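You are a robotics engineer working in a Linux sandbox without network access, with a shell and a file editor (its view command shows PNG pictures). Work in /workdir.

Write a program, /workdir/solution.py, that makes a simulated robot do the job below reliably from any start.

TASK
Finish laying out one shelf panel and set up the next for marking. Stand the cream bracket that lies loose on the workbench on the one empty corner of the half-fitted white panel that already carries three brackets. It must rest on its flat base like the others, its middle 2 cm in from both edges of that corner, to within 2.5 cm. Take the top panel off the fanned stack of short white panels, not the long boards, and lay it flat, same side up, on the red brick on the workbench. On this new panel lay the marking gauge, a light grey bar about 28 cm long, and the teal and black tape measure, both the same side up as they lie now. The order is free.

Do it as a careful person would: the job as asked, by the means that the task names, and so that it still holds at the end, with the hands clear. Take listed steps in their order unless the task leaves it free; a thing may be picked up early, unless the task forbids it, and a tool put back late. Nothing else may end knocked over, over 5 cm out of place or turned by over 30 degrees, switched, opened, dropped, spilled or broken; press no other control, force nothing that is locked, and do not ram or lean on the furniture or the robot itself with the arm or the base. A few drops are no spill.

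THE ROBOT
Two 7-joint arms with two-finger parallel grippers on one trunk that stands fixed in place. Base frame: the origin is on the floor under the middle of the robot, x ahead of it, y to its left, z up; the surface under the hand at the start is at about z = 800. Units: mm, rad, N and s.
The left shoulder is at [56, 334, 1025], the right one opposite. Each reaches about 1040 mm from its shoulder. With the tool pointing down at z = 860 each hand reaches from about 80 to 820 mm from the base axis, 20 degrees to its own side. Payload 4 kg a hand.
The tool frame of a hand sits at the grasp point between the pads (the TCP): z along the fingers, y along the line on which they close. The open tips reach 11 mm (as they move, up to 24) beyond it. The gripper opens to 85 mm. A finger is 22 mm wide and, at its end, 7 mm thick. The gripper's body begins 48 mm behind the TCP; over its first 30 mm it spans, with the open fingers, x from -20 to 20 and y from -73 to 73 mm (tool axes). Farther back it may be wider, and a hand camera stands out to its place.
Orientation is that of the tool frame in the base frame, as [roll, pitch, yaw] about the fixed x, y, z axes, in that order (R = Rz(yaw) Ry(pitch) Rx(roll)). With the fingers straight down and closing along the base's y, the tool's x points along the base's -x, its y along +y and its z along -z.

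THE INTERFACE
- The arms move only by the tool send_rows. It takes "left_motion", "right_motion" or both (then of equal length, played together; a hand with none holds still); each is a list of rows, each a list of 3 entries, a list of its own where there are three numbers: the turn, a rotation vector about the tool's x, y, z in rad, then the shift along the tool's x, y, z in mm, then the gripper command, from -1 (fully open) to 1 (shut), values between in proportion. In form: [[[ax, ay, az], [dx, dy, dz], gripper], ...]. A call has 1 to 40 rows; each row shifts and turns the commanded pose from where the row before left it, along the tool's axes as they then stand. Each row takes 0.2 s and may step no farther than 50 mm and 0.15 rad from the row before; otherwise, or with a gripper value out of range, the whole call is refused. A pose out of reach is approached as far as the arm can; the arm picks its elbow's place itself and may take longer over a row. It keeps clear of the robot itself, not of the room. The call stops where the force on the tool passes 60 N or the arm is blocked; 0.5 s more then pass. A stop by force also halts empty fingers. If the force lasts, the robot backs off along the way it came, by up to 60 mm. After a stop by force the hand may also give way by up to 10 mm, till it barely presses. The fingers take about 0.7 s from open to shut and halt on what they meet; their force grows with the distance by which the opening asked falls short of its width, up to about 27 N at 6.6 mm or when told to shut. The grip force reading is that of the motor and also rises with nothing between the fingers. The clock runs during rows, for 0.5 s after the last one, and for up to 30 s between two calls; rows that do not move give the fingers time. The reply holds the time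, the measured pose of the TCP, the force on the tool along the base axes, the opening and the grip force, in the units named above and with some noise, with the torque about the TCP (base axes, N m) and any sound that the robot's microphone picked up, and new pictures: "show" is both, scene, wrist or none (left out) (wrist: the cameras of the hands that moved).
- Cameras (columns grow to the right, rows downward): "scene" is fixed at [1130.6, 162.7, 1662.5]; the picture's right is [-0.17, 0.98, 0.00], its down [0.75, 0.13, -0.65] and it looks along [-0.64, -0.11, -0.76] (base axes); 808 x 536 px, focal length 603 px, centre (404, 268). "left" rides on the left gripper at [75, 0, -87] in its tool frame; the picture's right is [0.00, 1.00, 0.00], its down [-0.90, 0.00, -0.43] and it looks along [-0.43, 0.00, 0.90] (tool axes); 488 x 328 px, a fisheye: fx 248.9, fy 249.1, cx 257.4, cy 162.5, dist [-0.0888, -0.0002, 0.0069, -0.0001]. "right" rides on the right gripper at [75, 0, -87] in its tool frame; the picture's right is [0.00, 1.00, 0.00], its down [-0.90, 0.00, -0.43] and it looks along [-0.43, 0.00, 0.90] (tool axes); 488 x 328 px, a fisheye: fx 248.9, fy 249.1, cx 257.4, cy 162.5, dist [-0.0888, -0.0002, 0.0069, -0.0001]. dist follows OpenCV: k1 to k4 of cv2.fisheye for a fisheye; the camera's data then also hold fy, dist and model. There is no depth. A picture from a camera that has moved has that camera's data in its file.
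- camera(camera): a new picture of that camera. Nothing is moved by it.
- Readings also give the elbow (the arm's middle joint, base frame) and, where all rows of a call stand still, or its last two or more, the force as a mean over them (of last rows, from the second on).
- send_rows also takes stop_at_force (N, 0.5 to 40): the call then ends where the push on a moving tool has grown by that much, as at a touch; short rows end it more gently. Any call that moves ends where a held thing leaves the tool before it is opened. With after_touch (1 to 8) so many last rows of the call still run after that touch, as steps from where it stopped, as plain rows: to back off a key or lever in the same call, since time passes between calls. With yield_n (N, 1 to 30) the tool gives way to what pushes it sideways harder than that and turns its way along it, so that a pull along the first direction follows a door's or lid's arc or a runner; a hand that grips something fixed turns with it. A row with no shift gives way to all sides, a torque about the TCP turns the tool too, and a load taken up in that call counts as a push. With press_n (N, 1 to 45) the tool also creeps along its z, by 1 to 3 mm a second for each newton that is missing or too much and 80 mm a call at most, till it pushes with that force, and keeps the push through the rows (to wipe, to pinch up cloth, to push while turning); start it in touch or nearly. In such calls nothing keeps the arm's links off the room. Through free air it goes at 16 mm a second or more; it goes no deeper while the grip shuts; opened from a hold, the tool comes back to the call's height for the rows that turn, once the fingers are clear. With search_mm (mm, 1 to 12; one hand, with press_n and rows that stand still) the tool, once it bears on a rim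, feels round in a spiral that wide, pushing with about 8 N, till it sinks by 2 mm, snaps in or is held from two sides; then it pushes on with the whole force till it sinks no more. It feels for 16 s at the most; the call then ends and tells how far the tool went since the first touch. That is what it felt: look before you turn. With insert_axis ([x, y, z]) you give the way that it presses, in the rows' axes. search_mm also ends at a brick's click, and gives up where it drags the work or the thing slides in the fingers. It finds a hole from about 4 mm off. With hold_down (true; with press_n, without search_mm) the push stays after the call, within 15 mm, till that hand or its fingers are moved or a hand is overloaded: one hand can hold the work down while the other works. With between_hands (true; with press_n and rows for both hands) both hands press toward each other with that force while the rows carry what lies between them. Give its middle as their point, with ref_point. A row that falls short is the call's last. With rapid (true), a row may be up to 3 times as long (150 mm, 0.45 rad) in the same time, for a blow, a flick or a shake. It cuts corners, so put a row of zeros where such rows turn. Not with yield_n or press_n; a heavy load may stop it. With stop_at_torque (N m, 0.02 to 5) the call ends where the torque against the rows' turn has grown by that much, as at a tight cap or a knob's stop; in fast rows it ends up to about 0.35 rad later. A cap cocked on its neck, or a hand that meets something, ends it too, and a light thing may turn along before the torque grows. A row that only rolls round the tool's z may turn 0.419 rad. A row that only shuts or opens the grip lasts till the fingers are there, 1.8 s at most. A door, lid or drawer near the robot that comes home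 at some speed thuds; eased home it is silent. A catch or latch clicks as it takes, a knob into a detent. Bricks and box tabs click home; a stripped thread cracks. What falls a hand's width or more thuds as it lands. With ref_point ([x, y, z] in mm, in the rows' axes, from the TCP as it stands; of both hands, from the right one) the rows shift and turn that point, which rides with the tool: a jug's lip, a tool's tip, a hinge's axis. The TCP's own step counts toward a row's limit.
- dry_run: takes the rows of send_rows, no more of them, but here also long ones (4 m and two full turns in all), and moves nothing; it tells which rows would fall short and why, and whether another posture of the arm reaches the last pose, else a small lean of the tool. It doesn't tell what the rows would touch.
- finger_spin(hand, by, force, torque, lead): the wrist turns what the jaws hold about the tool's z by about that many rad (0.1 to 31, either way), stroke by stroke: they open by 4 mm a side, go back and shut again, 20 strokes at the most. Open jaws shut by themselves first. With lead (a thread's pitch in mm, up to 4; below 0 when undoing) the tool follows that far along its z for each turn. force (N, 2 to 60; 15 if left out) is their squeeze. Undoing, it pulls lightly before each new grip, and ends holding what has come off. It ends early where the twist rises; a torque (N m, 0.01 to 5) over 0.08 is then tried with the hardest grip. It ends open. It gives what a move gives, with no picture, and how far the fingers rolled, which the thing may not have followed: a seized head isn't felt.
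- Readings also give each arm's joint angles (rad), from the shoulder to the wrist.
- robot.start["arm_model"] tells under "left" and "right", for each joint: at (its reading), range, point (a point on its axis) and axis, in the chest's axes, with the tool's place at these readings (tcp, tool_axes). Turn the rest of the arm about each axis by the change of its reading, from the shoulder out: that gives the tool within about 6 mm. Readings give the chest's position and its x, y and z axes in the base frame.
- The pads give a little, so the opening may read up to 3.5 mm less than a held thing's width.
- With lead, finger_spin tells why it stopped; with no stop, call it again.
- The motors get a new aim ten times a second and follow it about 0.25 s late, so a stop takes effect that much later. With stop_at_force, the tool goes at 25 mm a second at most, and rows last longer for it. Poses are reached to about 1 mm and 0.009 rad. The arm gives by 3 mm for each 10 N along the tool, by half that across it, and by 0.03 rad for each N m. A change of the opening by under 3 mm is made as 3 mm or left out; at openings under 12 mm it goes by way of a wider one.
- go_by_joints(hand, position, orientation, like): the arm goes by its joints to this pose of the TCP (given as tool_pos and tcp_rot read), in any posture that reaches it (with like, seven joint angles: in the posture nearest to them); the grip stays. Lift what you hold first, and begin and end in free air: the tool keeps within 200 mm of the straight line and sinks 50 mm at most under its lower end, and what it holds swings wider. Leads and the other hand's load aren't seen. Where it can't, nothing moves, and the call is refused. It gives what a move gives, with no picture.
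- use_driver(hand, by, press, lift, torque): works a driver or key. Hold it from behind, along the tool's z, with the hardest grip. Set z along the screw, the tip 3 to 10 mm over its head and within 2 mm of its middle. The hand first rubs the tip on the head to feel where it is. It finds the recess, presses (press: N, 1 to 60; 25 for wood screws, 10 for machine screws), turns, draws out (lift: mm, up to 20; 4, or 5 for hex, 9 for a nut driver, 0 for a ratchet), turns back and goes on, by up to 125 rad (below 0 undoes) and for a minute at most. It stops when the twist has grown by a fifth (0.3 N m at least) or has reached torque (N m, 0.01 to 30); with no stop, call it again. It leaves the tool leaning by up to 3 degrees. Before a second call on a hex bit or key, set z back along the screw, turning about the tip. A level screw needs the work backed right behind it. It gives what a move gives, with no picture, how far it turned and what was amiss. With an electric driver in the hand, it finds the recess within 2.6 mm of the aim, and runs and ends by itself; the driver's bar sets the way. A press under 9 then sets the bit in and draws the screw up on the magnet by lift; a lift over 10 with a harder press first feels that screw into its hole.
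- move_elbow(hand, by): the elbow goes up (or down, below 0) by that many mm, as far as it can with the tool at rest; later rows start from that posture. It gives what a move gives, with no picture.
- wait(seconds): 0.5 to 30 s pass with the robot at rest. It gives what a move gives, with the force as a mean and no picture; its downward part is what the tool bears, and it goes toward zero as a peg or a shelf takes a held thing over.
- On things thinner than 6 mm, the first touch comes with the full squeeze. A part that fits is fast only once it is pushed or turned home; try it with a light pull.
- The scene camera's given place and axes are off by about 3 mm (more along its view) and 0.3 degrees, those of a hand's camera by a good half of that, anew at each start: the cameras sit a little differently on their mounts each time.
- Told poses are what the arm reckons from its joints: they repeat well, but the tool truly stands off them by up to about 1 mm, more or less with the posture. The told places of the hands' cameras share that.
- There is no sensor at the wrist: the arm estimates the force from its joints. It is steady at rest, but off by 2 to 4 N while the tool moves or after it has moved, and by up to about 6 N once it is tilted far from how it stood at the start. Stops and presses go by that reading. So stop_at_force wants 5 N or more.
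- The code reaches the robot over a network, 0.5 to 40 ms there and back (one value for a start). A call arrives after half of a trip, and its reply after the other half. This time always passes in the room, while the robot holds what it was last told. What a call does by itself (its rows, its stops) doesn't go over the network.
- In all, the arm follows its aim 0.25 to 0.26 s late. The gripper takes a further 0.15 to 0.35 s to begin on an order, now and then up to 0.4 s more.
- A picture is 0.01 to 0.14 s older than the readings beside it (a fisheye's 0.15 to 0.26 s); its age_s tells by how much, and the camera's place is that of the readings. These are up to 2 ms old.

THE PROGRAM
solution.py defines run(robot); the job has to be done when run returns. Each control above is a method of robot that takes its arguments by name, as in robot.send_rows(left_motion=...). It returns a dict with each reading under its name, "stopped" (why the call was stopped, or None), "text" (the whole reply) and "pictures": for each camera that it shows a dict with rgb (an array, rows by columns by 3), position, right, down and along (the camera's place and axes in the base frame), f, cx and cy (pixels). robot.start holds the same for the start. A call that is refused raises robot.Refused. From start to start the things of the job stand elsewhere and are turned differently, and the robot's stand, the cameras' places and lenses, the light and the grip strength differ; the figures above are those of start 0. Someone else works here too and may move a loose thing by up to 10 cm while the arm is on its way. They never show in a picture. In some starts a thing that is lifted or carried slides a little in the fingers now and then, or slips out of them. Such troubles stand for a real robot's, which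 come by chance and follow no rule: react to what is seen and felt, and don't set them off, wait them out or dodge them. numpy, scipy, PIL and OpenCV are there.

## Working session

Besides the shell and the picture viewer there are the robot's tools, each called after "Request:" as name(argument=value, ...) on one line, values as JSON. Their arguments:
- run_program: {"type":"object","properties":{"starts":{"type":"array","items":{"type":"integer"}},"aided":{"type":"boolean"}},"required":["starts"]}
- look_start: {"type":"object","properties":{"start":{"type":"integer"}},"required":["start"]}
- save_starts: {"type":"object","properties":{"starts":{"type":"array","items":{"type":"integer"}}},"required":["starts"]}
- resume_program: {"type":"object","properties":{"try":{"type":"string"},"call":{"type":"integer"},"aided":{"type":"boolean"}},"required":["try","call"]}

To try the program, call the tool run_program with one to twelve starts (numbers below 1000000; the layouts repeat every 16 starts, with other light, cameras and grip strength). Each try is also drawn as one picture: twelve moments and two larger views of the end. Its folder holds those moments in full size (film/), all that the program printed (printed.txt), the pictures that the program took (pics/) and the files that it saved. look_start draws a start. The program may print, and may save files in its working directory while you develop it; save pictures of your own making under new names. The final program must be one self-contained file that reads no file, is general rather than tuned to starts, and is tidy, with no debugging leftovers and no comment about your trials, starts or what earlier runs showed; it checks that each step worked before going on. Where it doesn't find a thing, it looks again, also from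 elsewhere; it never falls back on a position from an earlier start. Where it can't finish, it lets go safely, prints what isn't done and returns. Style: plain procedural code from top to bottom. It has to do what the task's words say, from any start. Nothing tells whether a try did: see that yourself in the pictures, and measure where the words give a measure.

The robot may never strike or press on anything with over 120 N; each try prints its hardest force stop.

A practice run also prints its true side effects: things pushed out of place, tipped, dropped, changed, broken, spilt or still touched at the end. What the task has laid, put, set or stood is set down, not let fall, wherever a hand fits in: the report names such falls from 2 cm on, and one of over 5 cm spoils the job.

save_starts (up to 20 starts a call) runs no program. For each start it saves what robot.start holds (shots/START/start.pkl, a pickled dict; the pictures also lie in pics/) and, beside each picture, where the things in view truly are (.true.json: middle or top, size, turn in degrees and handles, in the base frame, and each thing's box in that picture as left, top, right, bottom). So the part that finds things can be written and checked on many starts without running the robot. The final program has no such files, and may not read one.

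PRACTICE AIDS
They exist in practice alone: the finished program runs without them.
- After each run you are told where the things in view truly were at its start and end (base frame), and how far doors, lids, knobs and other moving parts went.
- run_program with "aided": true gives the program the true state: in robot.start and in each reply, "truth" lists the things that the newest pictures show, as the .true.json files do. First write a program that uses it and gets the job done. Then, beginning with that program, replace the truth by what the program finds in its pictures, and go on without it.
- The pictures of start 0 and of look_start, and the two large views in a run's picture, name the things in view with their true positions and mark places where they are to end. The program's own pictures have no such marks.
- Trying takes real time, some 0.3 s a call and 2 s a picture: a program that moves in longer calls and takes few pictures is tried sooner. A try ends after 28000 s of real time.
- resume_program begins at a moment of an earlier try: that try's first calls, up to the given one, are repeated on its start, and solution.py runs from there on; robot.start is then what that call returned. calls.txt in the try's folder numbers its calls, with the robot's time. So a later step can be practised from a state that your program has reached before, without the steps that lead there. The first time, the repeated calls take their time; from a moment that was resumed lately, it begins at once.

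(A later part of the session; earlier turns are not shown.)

```bash
cd /workdir; cat src/d_plan.py
```

```text
# ---------------------------------------------------------------- planning

def obstacles(bot, *ignored):
    return [solid for kind, solid in solids(bot.places).items() if kind not in ignored]


def beside(others, kind, place):
    """Those of the other things that stand higher than what a thing lies on."""
    return [(other, box) for other, box in others if other[2] > to_base(place, hull(kind))[:, 2].min() + 3]


def crowding(distances, margin):
    """The cost of coming closer than margin to something; the last axis runs over a part's points."""
    return (8 * ramp(distances.min(-1), margin, 0) ** 2 + 0.2 * np.minimum((distances < 1).sum(-1), 60)).sum()


def posed(points, poses):
    return np.array([np.asarray(points) @ tool_axes(pose).T + pose[:3] for pose in poses])


def part_crowding(bot, others, points, margin):
    return crowding(clearance(bot.clutter, others, points), margin)


def touching(others, points, margin):
    """A cost that rules out a move in which the points come this close to a known thing."""
    return 4 * TOO_TIGHT * any(box_distance(place, box, points).min() <= margin for place, box in others)


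def hand_crowding(bot, others, opening, poses):
    fingers, rest = (posed(part, poses) for part in hand_points(opening))
    return (part_crowding(bot, others, fingers, 8) + part_crowding(bot, others, rest, 20)
            + touching(others, np.hstack([fingers, rest]), 2))


def viewpoint(bot, hand, point, x, y):
    """A free pose, off a point by x and y, from which the hand's camera sees it from close by."""
    def cost(pose):
        sight = (point - pose[:3]) @ tool_axes(pose) - [75, 0, -87]
        return (strain(hand, pose) + 5 * abs(np.arctan2(sight[0], sight[2]) + 0.3) + (pose[2] - point[2]) / 100
                + 10 * hand_crowding(bot, obstacles(bot), OPEN, [shifted(pose, z=-25), pose, shifted(pose, z=50)]))

    heights = np.linspace(min(point[2] + 130, TRAVEL), TRAVEL, 4)
    return min((within_reach(hand, np.array([point[0] + x, point[1] + y, z, np.pi, lean, 0]))
                for z, lean in product(heights, (0, 0.15, 0.3, 0.45, 0.6))), key=cost)


def thing_points(kind):
    """Points on a thing that is carried, in its own frame."""
    if kind != "tape":
        return box_skin(own_box(kind), 10)
    return np.vstack([hull(kind), raised(np.outer(np.arange(45, 110, 10), heading(LOOP)), -36)])


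def holds(kind):
    """Where the pads can close on a thing, in its own frame. For each hold: the line that they
    close on, its middle, the width there, the opening for it, the tips' gap to the ground, a cost."""
    middle = np.array([0, 0, -SIZE[kind][2] / 2])
    u, v, w = np.eye(3)
    if kind == "bracket":
        return [(v, middle, 19, 44, 2, 0), (u, middle, 16, 50, 6, 4), (v, middle, 19, 44, 13, 4)]
    if kind == "gauge":
        return [(line, middle + shift * u, width, opening, 0.8, (shift / 25) ** 2)
                for (line, width, opening), shift in product(((v, 19, 44), (w, 8, 22)), (0, 20, -20, 40, -40))]
    found = [(w, middle, 36, 60, 5, -8)]
    for turn in np.arange(-3, 4) * np.pi / 12:      # any farther round, a pad would press on the lock
        line = turned(turn * w) @ v
        low, high = np.sort(hull(kind) @ line)[[0, -1]]
        if high - low < 75:
            found.append((line, middle + line * (high + low) / 2, high - low, OPEN, 5, 4 * abs(turn)))
    return found


def grips(kind, place, goal):
    """The ways to hold a thing that suit both how it lies and how it is to lie, in its own frame."""
    ups = np.array([attitude(place)[2], attitude(goal)[2]])
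    grounds = (hull(kind) @ ups.T).min(0)
    askew = {"bracket": [0], "gauge": np.arange(-4, 5) * 0.05, "tape": np.arange(-2, 3) * 0.1}[kind]
    if kind == "gauge" and 0.02 < tilt(place) < 1:      # it leans on something, with air under it
        grounds -= 3
    found = []
    for (line, middle, width, opening, gap, cost), sign in product(holds(kind), (1, -1)):
        if np.abs(ups @ line).max() > 0.7:
            continue
        sideways = np.cross(ups.sum(0), sign * line)
        sideways /= np.linalg.norm(sideways)
        square = np.c_[sideways, sign * line, np.cross(sideways, sign * line)]
        tips = np.array([[x, side * (span / 2 + thick), tip_reach(span)] for x, side, thick, span in
                         product((11, -11), (1, -1), (0, 7), (width, opening))])
        for along, across in product(np.arange(-6, 7) * 0.15, askew):
            axes = square @ turned([across, 0, 0]) @ turned([0, along, 0])
            camera_up, _, tips_up = (ups @ axes).T
            slack = opening - width - abs(across) * SIZE[kind][2]
            if camera_up.min() > -0.58 and tips_up.max() < -0.54 and slack > 9:
                depth = ((grounds + gap - ups @ middle - (tips @ axes.T @ ups.T).min(0)) / tips_up).min()
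                extra = (3 * abs(along) + 10 * ramp(abs(along), 0.45, 0.9) + 2400 * across ** 2 / width
                         + 40 * abs(across) * (kind == "gauge") + 5 * ramp(slack, 14, 9))
                found += [SimpleNamespace(hand=hand, axes=axes, point=middle + depth * axes[:, 2], width=width,
                                          opening=opening, cost=cost + extra) for hand in HANDS]
    return sorted(found, key=lambda grip: grip.cost)


def approach(kind, place, grip):
    """The poses from which the hand looks at a thing, just clear of it, and round it."""
    pose = pose_of(to_base(place, grip.point), attitude(place) @ grip.axes @ DOWN)
    height = min(np.ptp(to_base(place, hull(kind))[:, 2]), 2 * SIZE[kind][1])
    return [within_reach(grip.hand, drawn_back(pose, 125)), drawn_back(pose, height + 12), pose]


def rank_grips(bot, kind, goal, others, count):
    """The best grips on a thing where it lies, each with its cost and its approach."""
    place, found = bot.places[kind], []
    others = beside(others, kind, place)
    for grip in grips(kind, place, goal):
        if len(found) >= count and grip.cost > found[-1].cost:
            break
        high, near, pose = grip.path = approach(kind, place, grip)
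        grip.cost += max(strain(grip.hand, near), strain(grip.hand, pose))
        if np.isfinite(grip.cost):
            grip.cost += hand_crowding(bot, others, grip.opening, [pose, near, (near + high) / 2, high])
            found = sorted(found + [grip], key=lambda grip: grip.cost)[:count]
    return found


def carry_path(plan, place):
    """The poses from the grasp to just over the goal, and the one at the goal."""
    hand = plan.hand
    grasp, drop = (approach(plan.kind, end, plan.grip)[-1] for end in (place, plan.goal))
    drop = unwound(hand, grasp, drop, posture(hand, grasp).roll)
    height = max(grasp[2], drop[2]) + plan.rise
    out = within_reach(hand, shifted(grasp, *plan.exit, 16))
    return [grasp, shifted(grasp, z=8), out, at_height(hand, out, height), at_height(hand, drop, height),
            shifted(drop, z=18), drop]


def choose_route(bot, plan):
    """Set the way out from the grasp and the height of the carry. Gives their cost."""
    place, others, grasp = bot.places[plan.kind], obstacles(bot, plan.kind), plan.grip.path[-1]
    held, body = ((to_base(place, points(plan.kind)) - grasp[:3]) @ tool_axes(grasp) for points in (thing_points, hull))

    def cost(rise, exit):
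        plan.rise, plan.exit = rise, exit
        path = carry_path(plan, place)
        poses = subdivided([path[1:-2]], 25, 0.15)[0]
        return (0.3 * hand_crowding(bot, others, plan.grip.width, [*poses, *subdivided([path[-3:-1]], 25, 1)[0]])
                + 0.3 * part_crowding(bot, others, posed(held, poses), 20) + touching(others, posed(body, poses[1:]), 0)
                + 0.04 * rise + 0.02 * np.hypot(*exit))

    rises, exits = range(20, 160, 15), [(0, 0), *circle(30, 8), *circle(60, 8)]
    rise = min(rises, key=lambda rise: cost(rise, (0, 0)))
    exit = min(exits, key=lambda exit: cost(rise, exit))
    return cost(min(rises, key=lambda rise: cost(rise, exit)), exit)


def plan_move(bot, kind, goals):
    """Plans to bring a thing to one of the goals (each a place and a cost), the best first."""
    others, plans = obstacles(bot, kind), []
    for grip, (goal, cost) in product(rank_grips(bot, kind, goals[0][0], others, 14) if goals else (), goals):
        plan = SimpleNamespace(kind=kind, hand=grip.hand, grip=grip, goal=goal, rise=20, exit=(0, 0))
        path = carry_path(plan, bot.places[kind])
        plan.cost = cost + grip.cost + strain(grip.hand, path[-1]) + 0.4 * abs(path[-1][3] - path[0][3])
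        if np.isfinite(plan.cost):
            around_goal = beside(others, kind, goal)
            plan.cost += hand_crowding(bot, around_goal, grip.opening, approach(kind, goal, grip))
            plan.cost += part_crowding(bot, around_goal, to_base(goal, thing_points(kind)), 10)
            plans.append(plan)
    plans = sorted(plans, key=lambda plan: plan.cost)[:6]
    for plan in plans:
        plan.cost += choose_route(bot, plan)
        plan.path = plan.grip.path + carry_path(plan, bot.places[kind])[1:]
    return sorted((plan for plan in plans if plan.cost < TOO_TIGHT), key=lambda plan: plan.cost)


def way_out(bot, kind):
    """The shift along the bench that brings a thing into the open, if there is one."""
    place, others = bot.places[kind], obstacles(bot, kind)
    body = to_base(place, hull(kind))
    column = np.vstack([body, raised(body[:, :2], BENCH + 70)])

    def hindrance(shift):
        way = body + np.linspace(0.2, 1, 5)[:, None, None] * shift
        return (part_crowding(bot, beside(others, kind, place), way, 5) + np.linalg.norm(shift) / 50
                + 3 * part_crowding(bot, others, column + shift, 90) + 50 * ramp(way[-1, :, 0].min(), 330, 290))

    shift = min(raised(np.vstack([[0, 0], circle(50, 16), circle(90, 16), circle(130, 16)]), 0), key=hindrance)
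    return shift if shift.any() and body[:, 2].min() < BENCH + 6 else None


def plan_drag(bot, kind):
    """Plans to draw a hemmed-in thing out under the shut fingers, the best first."""
    place, others, shift = bot.places[kind], obstacles(bot, kind), way_out(bot, kind)
    if shift is None:
        return []
    body, plans = to_base(place, hull(kind)), []
    for along, hand, yaw, lean in product((0, 55, -55, 110, -110) if kind == "gauge" else (0,), HANDS,
                                          np.arange(12) * np.pi / 6, (0, 0.3, -0.3, 0.55, -0.55, 0.8)):
        spot = to_base(place, [along, 0, -SIZE[kind][2] / 2])
        spot[2] = body[np.linalg.norm(body - spot, axis=1) < 45, 2].max()
        pose = np.r_[0, 0, 0, yaw, -lean * heading(yaw)]
        pose[:3] = spot - tool_axes(pose) @ [-11 * np.sign(lean), 0, tip_reach(0)]
        path = [within_reach(hand, drawn_back(pose, 125)), drawn_back(pose, 60), shifted(pose, z=12), pose,
                shifted(pose, *shift / 2), shifted(pose, *shift)]
        cost = strain(hand, pose) + strain(hand, path[-1]) + 4 * abs(lean) + (along / 45) ** 2
        if np.isfinite(cost):
            plans.append(SimpleNamespace(kind=kind, hand=hand, path=path, shift=shift,
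                                         cost=cost + hand_crowding(bot, others, 0, path)))
    return sorted((plan for plan in plans if plan.cost < TOO_TIGHT), key=lambda plan: plan.cost)[:6]


def clamp(place, gap, rise=0.0):
    """Both hands' poses with the corners of the open fingers gap from the panel's long edges."""
    poses = {}
    for hand in HANDS:
        yaw = place[3] + SIDE[hand] * np.pi / 2
        pose = np.r_[0, 0, 0, yaw, -CLAMP_LEAN * heading(yaw)]
        corner = to_base(place, [0, SIDE[hand] * (SIZE["panel"][1] / 2 + gap), rise - SIZE["panel"][2] / 2])
        pose[:3] = corner - tool_axes(pose) @ [11, 0, tip_reach(OPEN)]
        poses[hand] = pose
    return poses


def clamp_paths(places, gap=0.0, rise=0.0):
    return {hand: [clamp(place, gap, rise)[hand] for place in places] for hand in HANDS}


def plan_panel(bot, waiting):
    """Places for the panel on the brick, the best first: clear of things, with room left to take
    those that are waiting. Each has the cost of getting at each of them."""
    brick, box = bot.places["brick"], own_box("panel")
    others, skin = obstacles(bot, "panel", "brick"), box_skin(box, 12)
    takes = {kind: [(grip.cost, posed(np.vstack(hand_points(grip.opening)), grip.path).reshape(-1, 3))
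                    for grip in rank_grips(bot, kind, brick, obstacles(bot, kind, "panel"), 25)] for kind in waiting}
    plans = []
    for yaw, offset in product(np.radians(np.arange(-78, 79, 6)), (0, 15, -15, 30, -30)):
        goal = level(*(brick[:2] + offset * heading(yaw)), brick[2] + SIZE["panel"][2], yaw)
        hands = clamp(goal, 20)
        cost = (sum(strain(hand, pose) for hand, pose in hands.items()) + (offset / 20) ** 2
                + 2 * abs(np.sin(yaw - brick[3])) + 0.5 * abs(yaw - bot.places["panel"][3]))
        if np.isfinite(cost):
            cost += 2 * part_crowding(bot, others, to_base(goal, skin), 28)
            cost += hand_crowding(bot, others, OPEN, hands.values())
            access = {}
            for kind, options in takes.items():
                lifted = raised(to_base(bot.places[kind], hull(kind))[:, :2], goal[2])
                access[kind] = 0.5 * crowding(box_distance(goal, box, lifted), 15) + min(
                    (own - options[0][0] + 2 * crowding(box_distance(goal, box, points), 20)
                     for own, points in options), default=0)
            plans.append(SimpleNamespace(goal=goal, access=access,
                                         cost=cost + sum(min(value, ASIDE_COST) for value in access.values())))
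    return sorted(plans, key=lambda plan: plan.cost)


def panel_route(bot, start, goal):
    """The panel's places from the stack to over the brick, high enough to pass over all between."""
    others, skin = obstacles(bot, "panel", "stack"), box_skin(own_box("panel"), 12)

    def cost(route):
        places = subdivided([route[1:]], 25, 0.12)[0]
        places = places[np.linalg.norm(places[:, :2] - start[:2], axis=1) > 40]
        return (0.1 * route[1][2] + part_crowding(bot, others, np.array([to_base(at, skin) for at in places]), 22)
                + sum(hand_crowding(bot, others, OPEN, path) for path in clamp_paths(places).values()))

    return min(([start, shifted(start, z=rise), shifted(goal, z=start[2] + rise - goal[2])]
                for rise in range(25, 110, 10)), key=cost)


def goals_aside(bot, kind, axes, panel=None):
    """Free places on the bench for a thing with this attitude, clear of where the panel is to go."""
    others = obstacles(bot, kind)
    if panel is not None:
        others.append((panel, own_box("panel", panel[2] - BENCH)))
    last, body, goals = bot.places[kind], thing_points(kind), []
    for spot in grid(np.add(around(last, 250), [0, 1, 0, 1]), BENCH + 25, 25).reshape(-1, 3):
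        reach = min(posture(hand, level(*spot, 0)).distance for hand in HANDS)
        room = clearance(bot.clutter, others, spot[None])[0]
        if spot[0] > 330 + SIZE[kind][0] / 3 and reach < STRETCH - 20 and room > 20:
            for turn in np.arange(-2, 3) * np.pi / 4:
                goal = resting(kind, spot, turned([0, 0, turn]) @ axes, BENCH)
                goals.append((goal, 8 * ramp(room, 100, 40) + part_crowding(bot, others, to_base(goal, body), 30)
                              + np.linalg.norm(spot[:2] - last[:2]) / 150 + 0.3 * abs(turn)))
    return sorted(goals, key=lambda goal: goal[1])[:20]


def righted(kind, place):
    """The attitude in which a tipped-over thing is let go, so that it tips on toward its base."""
    if tilt(place) > 2.3:
        return tipped(attitude(place), [1, 0, 0] if kind == "tape" else [0, 1, 0], 1.35)
    return tipped(attitude(place), [0, 0, 1], 1.35 if kind == "bracket" else 0.7)


def goals_of(bot, kind):
    """The places where a small thing may end, each with a cost."""
    if BASE[kind] not in bot.places:
        return []
    base = bot.places[BASE[kind]]
    if kind == "bracket":
        return [(shifted(base, yaw=turn), 0) for turn in (0, np.pi)]
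    middle = np.clip(to_own(base, bot.places["brick"][:3])[0], -20, 20)
    across, turns = (38, (0, np.pi)) if kind == "gauge" else (22, np.arange(12) * np.pi / 6)
    goals = [(level(*to_base(base, [middle, side * across, SIZE[kind][2]]), base[3] + turn),
              1.5 * abs(np.sin(turn + LOOP)) * (kind == "tape")) for side, turn in product((1, -1), turns)]
    return [(goal, cost) for goal, cost in goals
            if not touching(beside(obstacles(bot, kind), kind, goal), to_base(goal, hull(kind)), 3)]
```

```bash
cd /workdir; cat src/e_act.py
```

```text
# ---------------------------------------------------------------- finding

def look_round(bot, offset):
    """Pictures of the whole bench from both hands."""
    views = []
    for x, lean, right, left in ((450, 0.1, -460, -100), (450, 0.1, -280, 100), (450, 0.1, -80, 300),
                                 (450, 0.1, 100, 460), (600, 0.42, -80, 400), (600, 0.42, -260, 200),
                                 (600, 0.42, -440, 0), (765, 0.5, -280, 80), (765, 0.5, -80, 280)):
        travel(bot, {hand: within_reach(hand, np.array([x - offset, y + offset, TRAVEL + 45, np.pi, lean, 0]))
                     for hand, y in (("left", left), ("right", right))})
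        views += look(bot, HANDS)
    park(bot)
    return views


def look_at(bot, point, offsets):
    """Pictures of a point from close by, taken by the nearer hand from each of the offsets."""
    hand = "left" if point[1] > 0 else "right"
    park(bot, [other for other in HANDS if other != hand])
    bot.opening[hand] = OPEN
    views = []
    for x, y in offsets:
        travel(bot, {hand: viewpoint(bot, hand, point, x, y)})
        views += look(bot, [hand])
    return views


def seek_panel(bot, views):
    """Note where the panel lies: on the brick, if the hands have been at it, or else on the stack."""
    if bot.stack_top and "brick" in bot.places:
        brick = bot.places["brick"]
        place, score = search(views, "panel", brick[2] + SIZE["panel"][2], around(brick, 70))
        if score > GOOD_FIT["panel"]:
            bot.places["panel"] = place
            return
    place, score = search_panel(views)
    if score > GOOD_FIT["panel"]:
        bot.places.update(panel=place, stack=shifted(place, z=-SIZE["panel"][2]))


def seek(bot, views, kind):
    """Search pictures of the whole bench for a thing, and note its place if it is there."""
    if kind == "panel":
        seek_panel(bot, views)
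        return
    room = partial(clearance, map_clutter(views, bot.places), obstacles(bot)) if kind == "bracket" else None
    place, score = search(views, kind, BENCH + SIZE[kind][2], room=room)
    if score > GOOD_FIT[kind]:
        bot.places[kind] = place


def seek_corner(bot, views):
    """Note which corner of the shelf is bare, and the brackets on the other three."""
    spots = corner_spots(bot.places["shelf"])
    darkness = np.nan_to_num([socket_darkness(views, spot) for spot in spots], nan=1)
    if darkness.min() < 0.3:
        bot.places["corner"] = spots.pop(darkness.argmin())
        bot.places.update({f"bracket {number}": spot for number, spot in enumerate(spots)})


def survey(bot, views):
    """Find the things whose places are not known, and map what else stands on the bench."""
    for offset in (0, 45):
        views = views + look_round(bot, offset)
        for kind in SOUGHT:
            if kind not in bot.places:
                seek(bot, views, kind)
        if "shelf" in bot.places and "corner" not in bot.places:
            seek_corner(bot, views)
        bot.clutter = map_clutter(views, bot.places)
        if all(kind in bot.places for kind in (*SOUGHT, "corner")):
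            break


def require(bot, *kinds):
    if not all(kind in bot.places for kind in kinds):
        survey(bot, [])
    for kind in kinds:
        if kind not in bot.places:
            raise Trouble(f"the {kind} was not found")


def still_there(bot, views, kind):
    """Whether the views show a small thing where it is thought to be. Puts its place right."""
    last = bot.places[kind]
    place, score = fit_nearby(views, kind, last)
    newest = likeness(views[-1:], kind, middle_of(kind, place)[None], attitude(place)[None], "sharp")[0]
    if min(score, newest + 0.1) < GOOD_LIKENESS[kind] or np.linalg.norm(place[:2] - last[:2]) > 12:
        return False
    bot.places[kind] = place
    return True


def board_stays(bot, views, kind):
    """Whether the views show the shelf or the panel in its place. If not, the place is forgotten."""
    last = bot.places.pop(kind)
    place, score = refine(views, kind, last)
    if score > GOOD_FIT["panel"] and np.linalg.norm(place[:2] - last[:2]) < 15:
        bot.places[kind] = place
    return kind in bot.places


def find_again(bot, kind):
    """Look for a small thing from all round its last place, however it lies; then farther off."""
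    middle = last = middle_of(kind, bot.places.pop(kind))
    for radius in (140, 30):
        centre = np.r_[middle[:2], ground_under(middle, obstacles(bot))]
        views = look_at(bot, centre, ((-90, -80), (0, -80), (0, 80), (-90, 80)))
        place, score = fit_anyhow(views, kind, centre, radius, bot.clutter, obstacles(bot))
        middle, axes = middle_of(kind, place), attitude(place)
        if np.linalg.norm((middle - centre)[:2]) < 45 or score < GOOD_GUESS[kind] / 2:
            break
    if kind == "gauge" and tilt(place) > 1 and axes[:2, 2] @ (middle - last)[:2] < 0:
        # Its faces look alike; what tumbles onto its side turns its top the way that it went.
        place = place_at(kind, middle, axes * [-1, 1, -1])
    if score > GOOD_GUESS[kind]:
        bot.places[kind] = place
    require(bot, kind)


# ---------------------------------------------------------------- the small things

def choose(bot, plans):
    """The first of the plans that the arm can carry out, if any."""
    for plan in plans:
        park(bot, [other for other in HANDS if other != plan.hand])
        way = way_over(bot, plan.hand, plan.path[0])
        winding = way[-1][3] - plan.path[0][3]
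        if feasible(bot, {plan.hand: way + [shifted(pose, yaw=winding) for pose in plan.path[1:]]}):
            return plan
    return None


def drag_out(bot, plan):
    """Press the shut fingers lightly on a thing's top, and draw it along the bench."""
    hand, (high, halfway, over, on) = plan.hand, plan.path[:4]
    bot.opening[hand] = 0.0
    travel(bot, {hand: high})
    move(bot, {hand: [halfway, over]}, step=15, stop_at_force=12)
    feel_along(bot, {hand: shifted(on, z=-10)}, 1.5, 7)
    pressing = shifted(measured(bot.reading, hand), z=-3)
    if abs(pressing[2] + 3 - on[2]) > 5.5:
        raise Trouble(f"the fingers did not land on the {plan.kind}")
    bot.places[plan.kind] = shifted(bot.places[plan.kind], *0.7 * plan.shift)
    end = shifted(pressing, *plan.shift)
    move(bot, {hand: [pressing, end, shifted(end, z=15)]}, step=5, stop_at_force=25)


def pick_up(bot, kind, grip):
    """Close the fingers on a thing, looking on the way down whether it is still in its place."""
    hand = grip.hand
    bot.opening[hand] = grip.opening
    travel(bot, {hand: grip.path[0]})
    views = look(bot, [hand])
    if not still_there(bot, views, kind):
        raise Trouble(f"the {kind} is not where it was")
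    high, near, _ = approach(kind, bot.places[kind], grip)
    move(bot, {hand: [high, near]}, step=20, stop_at_force=12)
    if not still_there(bot, views + look(bot, [hand]), kind):
        raise Trouble(f"the {kind} is not where it was")
    _, near, grasp = approach(kind, bot.places[kind], grip)
    move(bot, {hand: [near]})
    feel_along(bot, {hand: grasp}, 4, 9)
    if measured(bot.reading, hand)[2] > grasp[2] + 3.5:
        raise Trouble(f"the fingers met something on their way to the {kind}")
    if not -9 < set_fingers(bot, hand, 0.0) - grip.width < 7 or bot.reading[hand + "_grip_width"] < 4:
        set_fingers(bot, hand, grip.opening)
        raise Trouble(f"the fingers did not close on the {kind}")
    bot.holding = [hand]


def carry(bot, plan):
    """Take the held thing to its goal, and lower it till it is felt to rest there."""
    kind, hand = plan.kind, plan.hand
    path, width = carry_path(plan, bot.places[kind]), bot.reading[hand + "_grip_width"]
    drop = path[-1]

    def check_hold(stopped):
        here = measured(bot.reading, hand)
        axes = tool_axes(here) @ plan.grip.axes.T
        bot.places[kind] = pose_of(here[:3] - axes @ plan.grip.point, axes)
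        if abs(bot.reading[hand + "_grip_width"] - width) > 5 or "left the tool" in (stopped or ""):
            bot.holding = []
            raise Trouble(f"the {kind} slipped out of the fingers")

    for legs, step in ((path[1:3], 5), (path[2:4], 15), (path[3:6], 18)):
        stopped = play(bot, from_here(bot, {hand: legs}, step, 0.1))
        check_hold(stopped)
        if stopped or np.linalg.norm(measured(bot.reading, hand)[:3] - legs[-1][:3]) > 15:
            raise Trouble(f"the {kind} could not be carried ({stopped or 'out of reach'})")
    for _ in range(2):
        touched = feel_along(bot, {hand: shifted(drop, z=-14)}, 1.5, 6)
        check_hold(bot.reading["stopped"])
        if not touched or measured(bot.reading, hand)[2] < drop[2] + 3:
            break
    if not touched:
        raise Trouble(f"nothing was felt under the {kind}")


def release(bot, plan):
    """Open the fingers and draw them out. Gives pictures of the thing from the way up."""
    hand, views = plan.hand, []
    set_fingers(bot, hand, plan.grip.opening)
    bot.holding = []
    bot.places[plan.kind] = plan.goal
    high, near, _ = approach(plan.kind, plan.goal, plan.grip)
    for pose, step in ((near, 6), (high, 20)):
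        move(bot, {hand: [pose]}, step=step)
        views += look(bot, [hand])
    return views


def lies_at(kind, place, goal):
    """Whether a small thing lies flat at its goal, near enough."""
    off = middle_of(kind, place) - middle_of(kind, goal)
    return (tilt(place) < 0.15 and np.hypot(*off[:2]) < 12 and abs(off[2]) < 6
            and abs(wrap(place[3] - goal[3], np.pi)) < 40 / SIZE[kind][0])


def put(bot, kind, goals):
    """Set a small thing down at one of the places that goals gives, freeing and righting it if need be."""
    misses = 0
    for _ in range(TRIES):
        upright = tilt(bot.places[kind]) < 1
        ends = goals() if upright else goals_aside(bot, kind, righted(kind, bot.places[kind]))
        plan = choose(bot, plan_move(bot, kind, ends))
        drag = choose(bot, plan_drag(bot, kind)) if plan is None or misses == 2 else None
        if plan is None and drag is None:
            raise Trouble(f"there is no way to move the {kind}")
        misses = 0 if drag else misses + 1
        try:
            if drag:
                drag_out(bot, drag)
            else:
                pick_up(bot, kind, plan.grip)
                misses = 0
                carry(bot, plan)
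                views = release(bot, plan)
                if upright and still_there(bot, views, kind) and lies_at(kind, bot.places[kind], plan.goal):
                    return plan.goal
        except Trouble as trouble:
            print(trouble)
        let_go(bot)
        find_again(bot, kind)
        if upright and plan and lies_at(kind, bot.places[kind], plan.goal):
            return plan.goal
        if any(np.linalg.norm((bot.places[kind] - bot.laid[other])[:2]) < 150 for other in SMALL if other in bot.laid):
            check_laid(bot)
    raise Trouble(f"the {kind} could not be put in its place")


def lay_small(bot, kind):
    require(bot, kind, BASE[kind])
    bot.laid[kind] = put(bot, kind, partial(goals_of, bot, kind))


def check_laid(bot):
    """Look once more at what was laid and at what it lies on, and strike off what is amiss."""
    for kind in [kind for kind in SMALL if kind in bot.laid]:
        goal, board = bot.laid.pop(kind), "shelf" if kind == "bracket" else "panel"
        views = look_at(bot, goal[:3], ((-45, -50), (-45, 50)))
        if not still_there(bot, views, kind):
            find_again(bot, kind)
        if board not in bot.places or not board_stays(bot, views, board):
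            print(f"the {board} is not where it was")
            bot.laid.pop(board, None)
            if board == "shelf":
                bot.places.pop("corner", None)
        elif lies_at(kind, bot.places[kind], goal):
            bot.laid[kind] = goal


# ---------------------------------------------------------------- the panel

def make_room(bot):
    """Plans for the panel on the brick, once the things that it would cover are set aside."""
    waiting = [kind for kind in SMALL if kind in bot.places and kind not in bot.laid]
    plans = plan_panel(bot, waiting)
    for kind in waiting:
        if plans and plans[0].access[kind] > ASIDE_COST:
            flat = attitude(level(*bot.places[kind][:4]))
            put(bot, kind, partial(goals_aside, bot, kind, flat, plans[0].goal))
            plans = plan_panel(bot, waiting)
    return plans


def measure_panel(bot):
    """Put both hands over the top panel, see where it lies, and feel how high."""
    place = bot.places["panel"]
    bot.opening = dict.fromkeys(HANDS, OPEN)
    travel(bot, clamp(place, 50, TRAVEL - place[2]))
    move(bot, clamp_paths([place], 20, 90))
    if not board_stays(bot, look(bot, HANDS), "panel"):
        raise Trouble("the top panel is not where it was")
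    seen = bot.places["panel"]
    move(bot, clamp_paths([seen], -25, 35), step=15)
    if not feel_along(bot, clamp(seen, -25, -5), 1.5, 7):
        raise Trouble("the top panel was not felt")
    seen[2] = np.mean([posed([[-11, 0, tip_reach(OPEN)]], [measured(bot.reading, hand)])[0, 0, 2] for hand in HANDS])
    move(bot, {hand: [clamp(seen, gap, 22)[hand] for gap in (-25, 14)] for hand in HANDS}, step=10)
    if seen[2] < bot.stack_top - 5:
        raise Trouble("the top panel is no longer on the stack")
    bot.stack_top = seen[2]
    return seen


def carry_panel(bot, places, step):
    """Move both hands through the places while they press on the panel's edges."""
    stopped = play(bot, clamp_paths(subdivided([places], step, 0.03)[0]), between_hands=True, press_n=CLAMP_FORCE)
    normal = heading(places[-1][3] + np.pi / 2)
    pressing = min(SIDE[hand] * normal @ bot.reading[hand + "_force"][:2] for hand in HANDS) > 6
    bot.holding = list(HANDS) if pressing else []
    if stopped or not pressing:
        raise Trouble(f"the panel could not be carried ({stopped or 'it is not between the hands'})")


def set_panel_down(bot, over, goal):
    carry_panel(bot, [over, shifted(goal, z=7)], 6)
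    if not play(bot, clamp_paths(subdivided([[shifted(goal, z=7), shifted(goal, z=-7)]], 1, 1)[0]), stop_at_force=6):
        raise Trouble("nothing was felt under the panel")
    bot.holding = []
    move(bot, clamp_paths([goal], 14, 1), step=3)
    move(bot, clamp_paths([goal], 25, 110), step=20)


def brick_stays(bot):
    """Whether the scene camera shows no bench where the brick should be, and no brick beside it."""
    brick = bot.places["brick"]
    if any(np.linalg.norm(brick[:2] - doubted[:2]) < 15 for doubted in bot.doubted):
        return True
    view = look(bot, ["scene"])[0]
    corners = to_base(brick, box_skin(own_box("brick"), 300))
    inside = ~ndimage.binary_dilation(~silhouette(view, corners), iterations=6)
    outside = silhouette(view, corners, 60) & ~silhouette(view, corners, 10)
    return (view["bench"][inside] > 0.8).sum() + (view["votes"]["red"][outside, 0] > 0.8).sum() < 0.1 * inside.sum()


def lay_panel(bot):
    require(bot, "brick", "panel")
    if np.linalg.norm(bot.places["panel"][:2] - bot.places["brick"][:2]) > 100:
        bot.places["panel"][3] = wrap(bot.places["panel"][3], np.pi)
        plans = make_room(bot)
        park(bot)
        start = measure_panel(bot)
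        for plan in plans[:8]:
            route = panel_route(bot, start, plan.goal)
            if feasible(bot, clamp_paths(subdivided([route + [plan.goal]], 30, 0.1)[0], 3)):
                break
        else:
            raise Trouble("there is no way to carry the panel to the brick")
        if feel_along(bot, clamp(start, 14), 3, 9):
            raise Trouble("the fingers met something beside the panel")
        move(bot, clamp_paths([start], 3), step=2)
        carry_panel(bot, [start] * 10, 1)
        del bot.places["panel"]
        carry_panel(bot, route[:2], 5)
        carry_panel(bot, route[1:], 12)
        if not brick_stays(bot):
            carry_panel(bot, route[:0:-1], 12)
            set_panel_down(bot, route[1], start)
            bot.doubted.append(bot.places.pop("brick"))
            raise Trouble("the brick is not where it was")
        set_panel_down(bot, route[-1], plan.goal)
        bot.places["panel"] = plan.goal
        if not board_stays(bot, look(bot, HANDS), "panel"):
            raise Trouble("the panel does not lie where it was set down")
    bot.laid["panel"] = bot.places["panel"]


# ---------------------------------------------------------------- the job

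def let_go(bot):
    """Set down what the hands still hold, open the fingers and take the hands up."""
    if bot.holding:
        poses = {hand: measured(bot.reading, hand) for hand in bot.holding}
        feel_along(bot, {hand: shifted(pose, z=BENCH + 15 - pose[2]) for hand, pose in poses.items()}, 3, 8)
    if len(bot.holding) == 2:
        poses = {hand: measured(bot.reading, hand) for hand in HANDS}
        feel_along(bot, {hand: shifted(pose, *(15 * heading(pose[3]))) for hand, pose in poses.items()}, 3, 25)
    bot.holding = []
    for hand in HANDS:
        if bot.opening[hand] == 0:
            set_fingers(bot, hand, min(bot.reading[hand + "_grip_width"] + 22, OPEN))
    paths = {}
    for hand in HANDS:
        pose = measured(bot.reading, hand)
        back = within_reach(hand, drawn_back(pose, np.clip(TRAVEL - pose[2], 0, 110)))
        paths[hand] = [back, at_height(hand, back, max(back[2], TRAVEL))]
    play(bot, from_here(bot, paths, 15, 0.1))
    untwist(bot, HANDS)


def attempt(bot, step, *arguments):
    """Do a step; if it goes wrong, say so and let go."""
    try:
        step(bot, *arguments)
    except (Trouble, bot.robot.Refused) as trouble:
        print(trouble)
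        let_go(bot)


def run(robot):
    bot = SimpleNamespace(robot=robot, reading=robot.start, opening=dict.fromkeys(HANDS, OPEN), holding=[],
                          places={}, laid={}, doubted=[], clutter=None, stack_top=0.0)
    untwist(bot, HANDS)
    attempt(bot, survey, [digest(robot.start["pictures"][hand], hand, robot.start) for hand in HANDS])
    for _ in range(4):
        if "bracket" not in bot.laid:
            attempt(bot, lay_small, "bracket")
        if "panel" not in bot.laid:
            attempt(bot, lay_panel)
        for kind in ("gauge", "tape"):
            if "panel" in bot.laid and kind not in bot.laid:
                attempt(bot, lay_small, kind)
        attempt(bot, check_laid)
        left = [kind for kind in ("panel", *SMALL) if kind not in bot.laid]
        if not left:
            break
    attempt(bot, park)
    print(f"Not done: the {', the '.join(left)}." if left else "The job is done.")
```

```bash
cd /workdir; ls runs | tail -20; cat dev/build.sh dev/tr.sh dev/ed.py dev/tail.py; cat dev/common.py
```

```text
011_start8
012_start10
013_start10
014_start0
014_start11
014_start9
015_start12
015_start13
015_start14
016_start15
017_start12
017_start14
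018_start112
018_start113
018_start114
018_start115
018_start116
018_start117
018_start118
018_start119
#!/bin/bash
# build.sh final | build.sh [drops dict]
cd /workdir; cat src/*.py > solution.py; [ "$1" = final ] || sed "s/__DROPS__/${1:-None}/" dev/tail.py >> solution.py
python3 -m py_compile solution.py && rm -rf __pycache__ && wc -l solution.py
#!/bin/bash
# compact trace: RUN [width] [grep]
grep -v -e "look_round" -e "/park" -e " park " -e "search:shelf" -e "search_panel" -e " dry " runs/$1/trace.txt | sed -e 's/lay_small:[a-z]*\///; s/: the force on the tool changed by as much as was asked.*/ TOUCH/; s/; the commanded.*//; s/ hand)/)/; s/put:[a-z]*\///; s/ q7.*q3 [-0-9.]*//; s/\.0\b//g; s/, /,/g; s/pick_up:[a-z]*/pick/; s/feel_along/feel/' | grep -e "${3:-.}" | cut -c1-${2:-200}
def sub(f,a,b):
    f='/workdir/src/'+f if '/' not in f else f
    s=open(f).read(); assert s.count(a)==1,(f,s.count(a),a); open(f,'w').write(s.replace(a,b))
def cut(f,a,z,b):
    "replace from the start of a up to the start of z"
    f='/workdir/src/'+f if '/' not in f else f
    s=open(f).read(); i=s.index(a); j=s.index(z,i+1) if z else len(s); open(f,'w').write(s[:i]+b+s[j:])
A,B,BB,C,D,E='a_head.py','b_see.py','bb_lie.py','c_move.py','d_plan.py','e_act.py'


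# ======== development wrapper ========
import pickle as _pk, time as _tm, traceback as _tb
_LOG=[]; _TXT=[]; _stack=[]
def _p(*a): _TXT.append(' '.join(str(x) for x in a))
def _r(x): return np.round(np.array(x,float),2).tolist()
_DROPS=__DROPS__; _done={}; _arm={}
def _sabotage(s,name,kw):
    if not _DROPS or name!='send_rows' or not _stack or _stack[-1]!='carry':
        _arm.clear(); return None
    kind=[x for x in _stack if x.startswith('put:')][0][4:]
    if _done.get(kind,0)>=_DROPS.get(kind,0) or 'righting' in _arm or _RIGHTING[0]: return None
    rng=np.random.default_rng([int(abs(s.start['left_tool_pos'][0])*10),_DROPS.get('seed',0),_done.get(kind,0),len(kind),ord(kind[0])])
    _arm['leg']=_arm.get('leg',0)+1
    if _arm['leg']!=rng.choice([2,3,3,3,3]): return None
    key=[k for k in kw if k.endswith('_motion')][0]; rows=kw[key]; at=int(rng.uniform(0.1,0.9)*len(rows))
    g=1-2*min(s.last[key[:-7]+'_grip_width']+22,85)/85
    s.r.send_rows(**{key:rows[:at]+[[r[0],r[1],g] for r in rows[at:at+3]]})
    r=s.r.send_rows(**{key:[[[0,0,0],[0,0,0],1]]})
    _done[kind]=_done.get(kind,0)+1
    return dict(r,stopped='DROP: the held thing left the tool')
_RIGHTING=[False]
_carry=carry
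def carry(bot,plan):
    _RIGHTING[0]=tilt(plan.goal)>0.1; _carry(bot,plan)
class _Proxy:
    def __init__(s,r): s.r=r; s.start=r.start; s.Refused=r.Refused; s.last=r.start; s.n=0; s.note(r.start,'start')
    def note(s,r,name):
        for c,p in (r.get('pictures') or {}).items():
            _LOG.append(dict(cam=c,tag='/'.join(_stack),n=s.n,pic=p,truth=r.get('truth'),read={k:v for k,v in s.last.items() if k not in('pictures','truth','text')}))
    def __getattr__(s,name):
        def f(**kw):
            s.n+=1
            r=_sabotage(s,name,kw) or getattr(s.r,name)(**kw)
            if 'left_tool_pos' in r: s.last=r
            s.note(r,name)
            if name=='dry_run': _p(s.n,'dry',r['text'][:200])
            elif name not in('camera','wait'):
                hs=[h for h in HANDS if h+'_motion' in kw or kw.get('hand')==h]
                kd=[x.split(':')[1] for x in _stack if x.startswith('put:')] or (['panel'] if 'lay_panel' in _stack else [])
                nm={'bracket':'shelf bracket','gauge':'marking gauge strip','tape':'tape measure','panel':'shelf panel'}.get(kd[0]) if kd else None
                tt=[t for t in r.get('truth') or [] if t['name']==nm and 'centre' in t]
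                if tt and hs:
                    t=min(tt,key=lambda t:np.linalg.norm(np.array(t['centre'])-r[hs[0]+'_tool_pos'])); tr=f"T{t['centre']} y{t['yaw']} tl{t['tilt']}"
                else: tr=''
                _p(s.n,f"t{r['time_s']}",tr,'/'.join(_stack[-2:]),name if name!='send_rows' else '',' | '.join(f"{h[0]} {r[h+'_tool_pos']} F{r[h+'_force']} w{r[h+'_grip_width']} q7 {r[h+'_joint angles'][6]:.1f} q3 {r[h+'_joint angles'][2]:.1f}" for h in hs),(r['stopped'] or '')[:110],' '.join(l for l in r['text'].split('\n') if 'reach' in l or 'sound' in l or 'heard' in l or 'micro' in l)[:200])
            return r
        return f
def _trace(name,show=None):
    g=globals()[name]
    def f(*a,**k):
        _stack.append(name+''.join(':'+x for x in a if isinstance(x,str))); t=_tm.process_time()
        try: o=g(*a,**k)
        finally: tag=_stack.pop()
        if show and show(o,*a) is not None: _p('  *',tag,show(o,*a),f'{_tm.process_time()-t:.1f}s')
        return o
    globals()[name]=f
for _n in ('look_round','put','lay_panel','let_go','find_again','pick_up','carry','release','check_laid','carry_panel','set_panel_down','park','feel_along','lay_small','measure_panel','make_room'): _trace(_n)
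_trace('brick_stays',lambda o,*a:o)
_trace('survey',lambda o,bot,*a:({k:_r(v[:4]) for k,v in bot.places.items() if ' ' not in k}))
_search=search
_trace('search',lambda o,*a:(_r(o[0]),round(float(o[1]),2)))
_trace('fit_nearby',lambda o,*a:(_r(o[0]),round(float(o[1]),2)))
_trace('fit_anyhow',lambda o,*a:(_r(o[0]),round(float(o[1]),2)))
_trace('refine',lambda o,*a:(_r(o[0]),round(float(o[1]),2)) if _stack and _stack[-1].startswith(('board')) else None)
_trace('search_panel',lambda o,*a:(_r(o[0]),round(float(o[1]),2)))
_trace('choose',lambda o,*a:'none' if o is None else ('DRAG',o.hand,_r(o.path[3]),_r(o.shift),_r(o.cost)) if hasattr(o,'shift') else (o.hand,_r(o.grip.width),_r(o.grip.path[-1]),_r(o.grip.cost),_r(o.goal),o.rise,_r(o.exit),_r(o.cost)))
_trace('board_stays')
_trace('drag_out')
_trace('plan_panel',lambda o,*a:[(_r(p.goal),_r(p.cost),_r(list(p.access.values()))) for p in o[:2]])
_trace('panel_route',lambda o,*a:_r(o[1][2]-o[0][2]))
_run=run; _print=print
def print(*a): _p('!!',*a); _print(*a)
def run(robot):
    try: _run(_Proxy(robot))
    except Exception: _print(_tb.format_exc()[-900:])
    finally:
        _pk.dump(_LOG,open('log.pkl','wb')); open('trace.txt','w').write('\n'.join(_TXT))
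import sys,pickle,time,glob
exec(''.join(open(f).read() for f in sorted(glob.glob('/workdir/src/[a-d]*.py'))))
NM={'bracket':'shelf bracket','gauge':'marking gauge strip','tape':'tape measure','brick':'brick'}
def load(d): return pickle.load(open('/workdir/runs/'+d+'/log.pkl','rb'))
def dg(e): return digest(e['pic'],e['cam'],e['read'])
def stack_of(L):
    t=[t for t in L[0]['truth'] if t['name']=='shelf panel' and t['centre'][2]>880][0]; return np.array(t['centre'][:2])
def true_of(L,i,k):
    s=stack_of(L)
    for e in L[i::-1]:
        for t in e['truth'] or []:
            if k=='panel' and t['name']=='shelf panel' and (t['centre'][2]>880 or np.linalg.norm(t['centre'][:2]-s)>60): return t
            if t['name']==NM.get(k):
                c=np.array(t['centre'][:2])-s
                if k=='bracket' and min(np.linalg.norm(c-q) for q in ([-80,-463],[244,-463],[244,-549]))<9 : continue
                return t
def tplace(t): return level(*t['centre'][:2],t['foot_top_z'][1],np.radians(t['yaw']))
def known(L,i):
    s=stack_of(L); P={'shelf':level(s[0]+80,s[1]-506,810,0),'stack':level(s[0]-2,s[1]-6,880,-0.42)}
    for k in ('brick','panel'): P[k]=tplace(true_of(L,i,k))
    return P
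def err(k,p,t):
    e=middle_of(k,p)-t['centre']; u=attitude(p)[:,0]
    return f"({e[0]:.0f},{e[1]:.0f},{e[2]:.0f} y{np.degrees(wrap(np.arctan2(u[1],u[0])-np.radians(t['yaw']),2*np.pi if k=='tape' else np.pi)):.0f} t{np.degrees(tilt(p)):.0f}/{t['tilt']})"
def overlay(views,k,places,half=45,sc=5):
    rows=[]
    for p in places:
        row=[]
        for v in views:
            im=cv2.resize(v['rgb'][...,::-1].copy(),None,fx=sc,fy=sc,interpolation=cv2.INTER_CUBIC)
            e=marks(k)[0]
            a=np.stack(project(v,to_base(p,e[:,0])),-1)*sc+sc/2; b=np.stack(project(v,to_base(p,e[:,1])),-1)*sc+sc/2
            eye=to_own(p,v['position']); vis=np.maximum(e[:,2]@eye,e[:,3]@eye)>0
            for s,t in zip(a[vis],b[vis]): cv2.line(im,tuple(np.int32(s).tolist()),tuple(np.int32(t).tolist()),(0,255,0),1)
            c=np.stack(project(v,middle_of(k,p)),-1)*sc
            row.append(cv2.getRectSubPix(im,(2*half*sc,2*half*sc),(float(c[0]),float(c[1]))))
        rows.append(np.hstack(row))
    return np.vstack(rows)

import json
from PIL import Image
def pic_view(run,name,opening=85):
    p=json.load(open(f'/workdir/runs/{run}/pics/{name}.json')); p['rgb']=np.array(Image.open(f'/workdir/runs/{run}/pics/{name}.png').convert('RGB'))
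    for k in ('position','right','down','along'): p[k]=np.array(p[k])
    cam=name.split('_')[1]
    if cam=='scene': return digest(p,cam,{})
    C=np.array([p['right'],p['down'],p['along']]).T; T=np.array([[0,1,0],[-.9,0,-.43],[-.43,0,.9]]).T; T/=np.linalg.norm(T,axis=0)
    R=C@T.T; pos=p['position']-R@[75,0,-87]
    return digest(p,cam,{cam+'_tool_pos':pos,cam+'_tcp_rot':Rotation.from_matrix(R).as_euler('xyz'),cam+'_grip_width':opening})
def parts(*a):
    s=open('/workdir/src/bb_lie.py').read(); i=s.index('def likeness'); j=s.index('    return means["edges"]',i)
    g=dict(globals()); exec(s[i:j]+'    return {c:round(float(m[0]),2) for c,m in means.items()}',g); return g['likeness'](*a)
```

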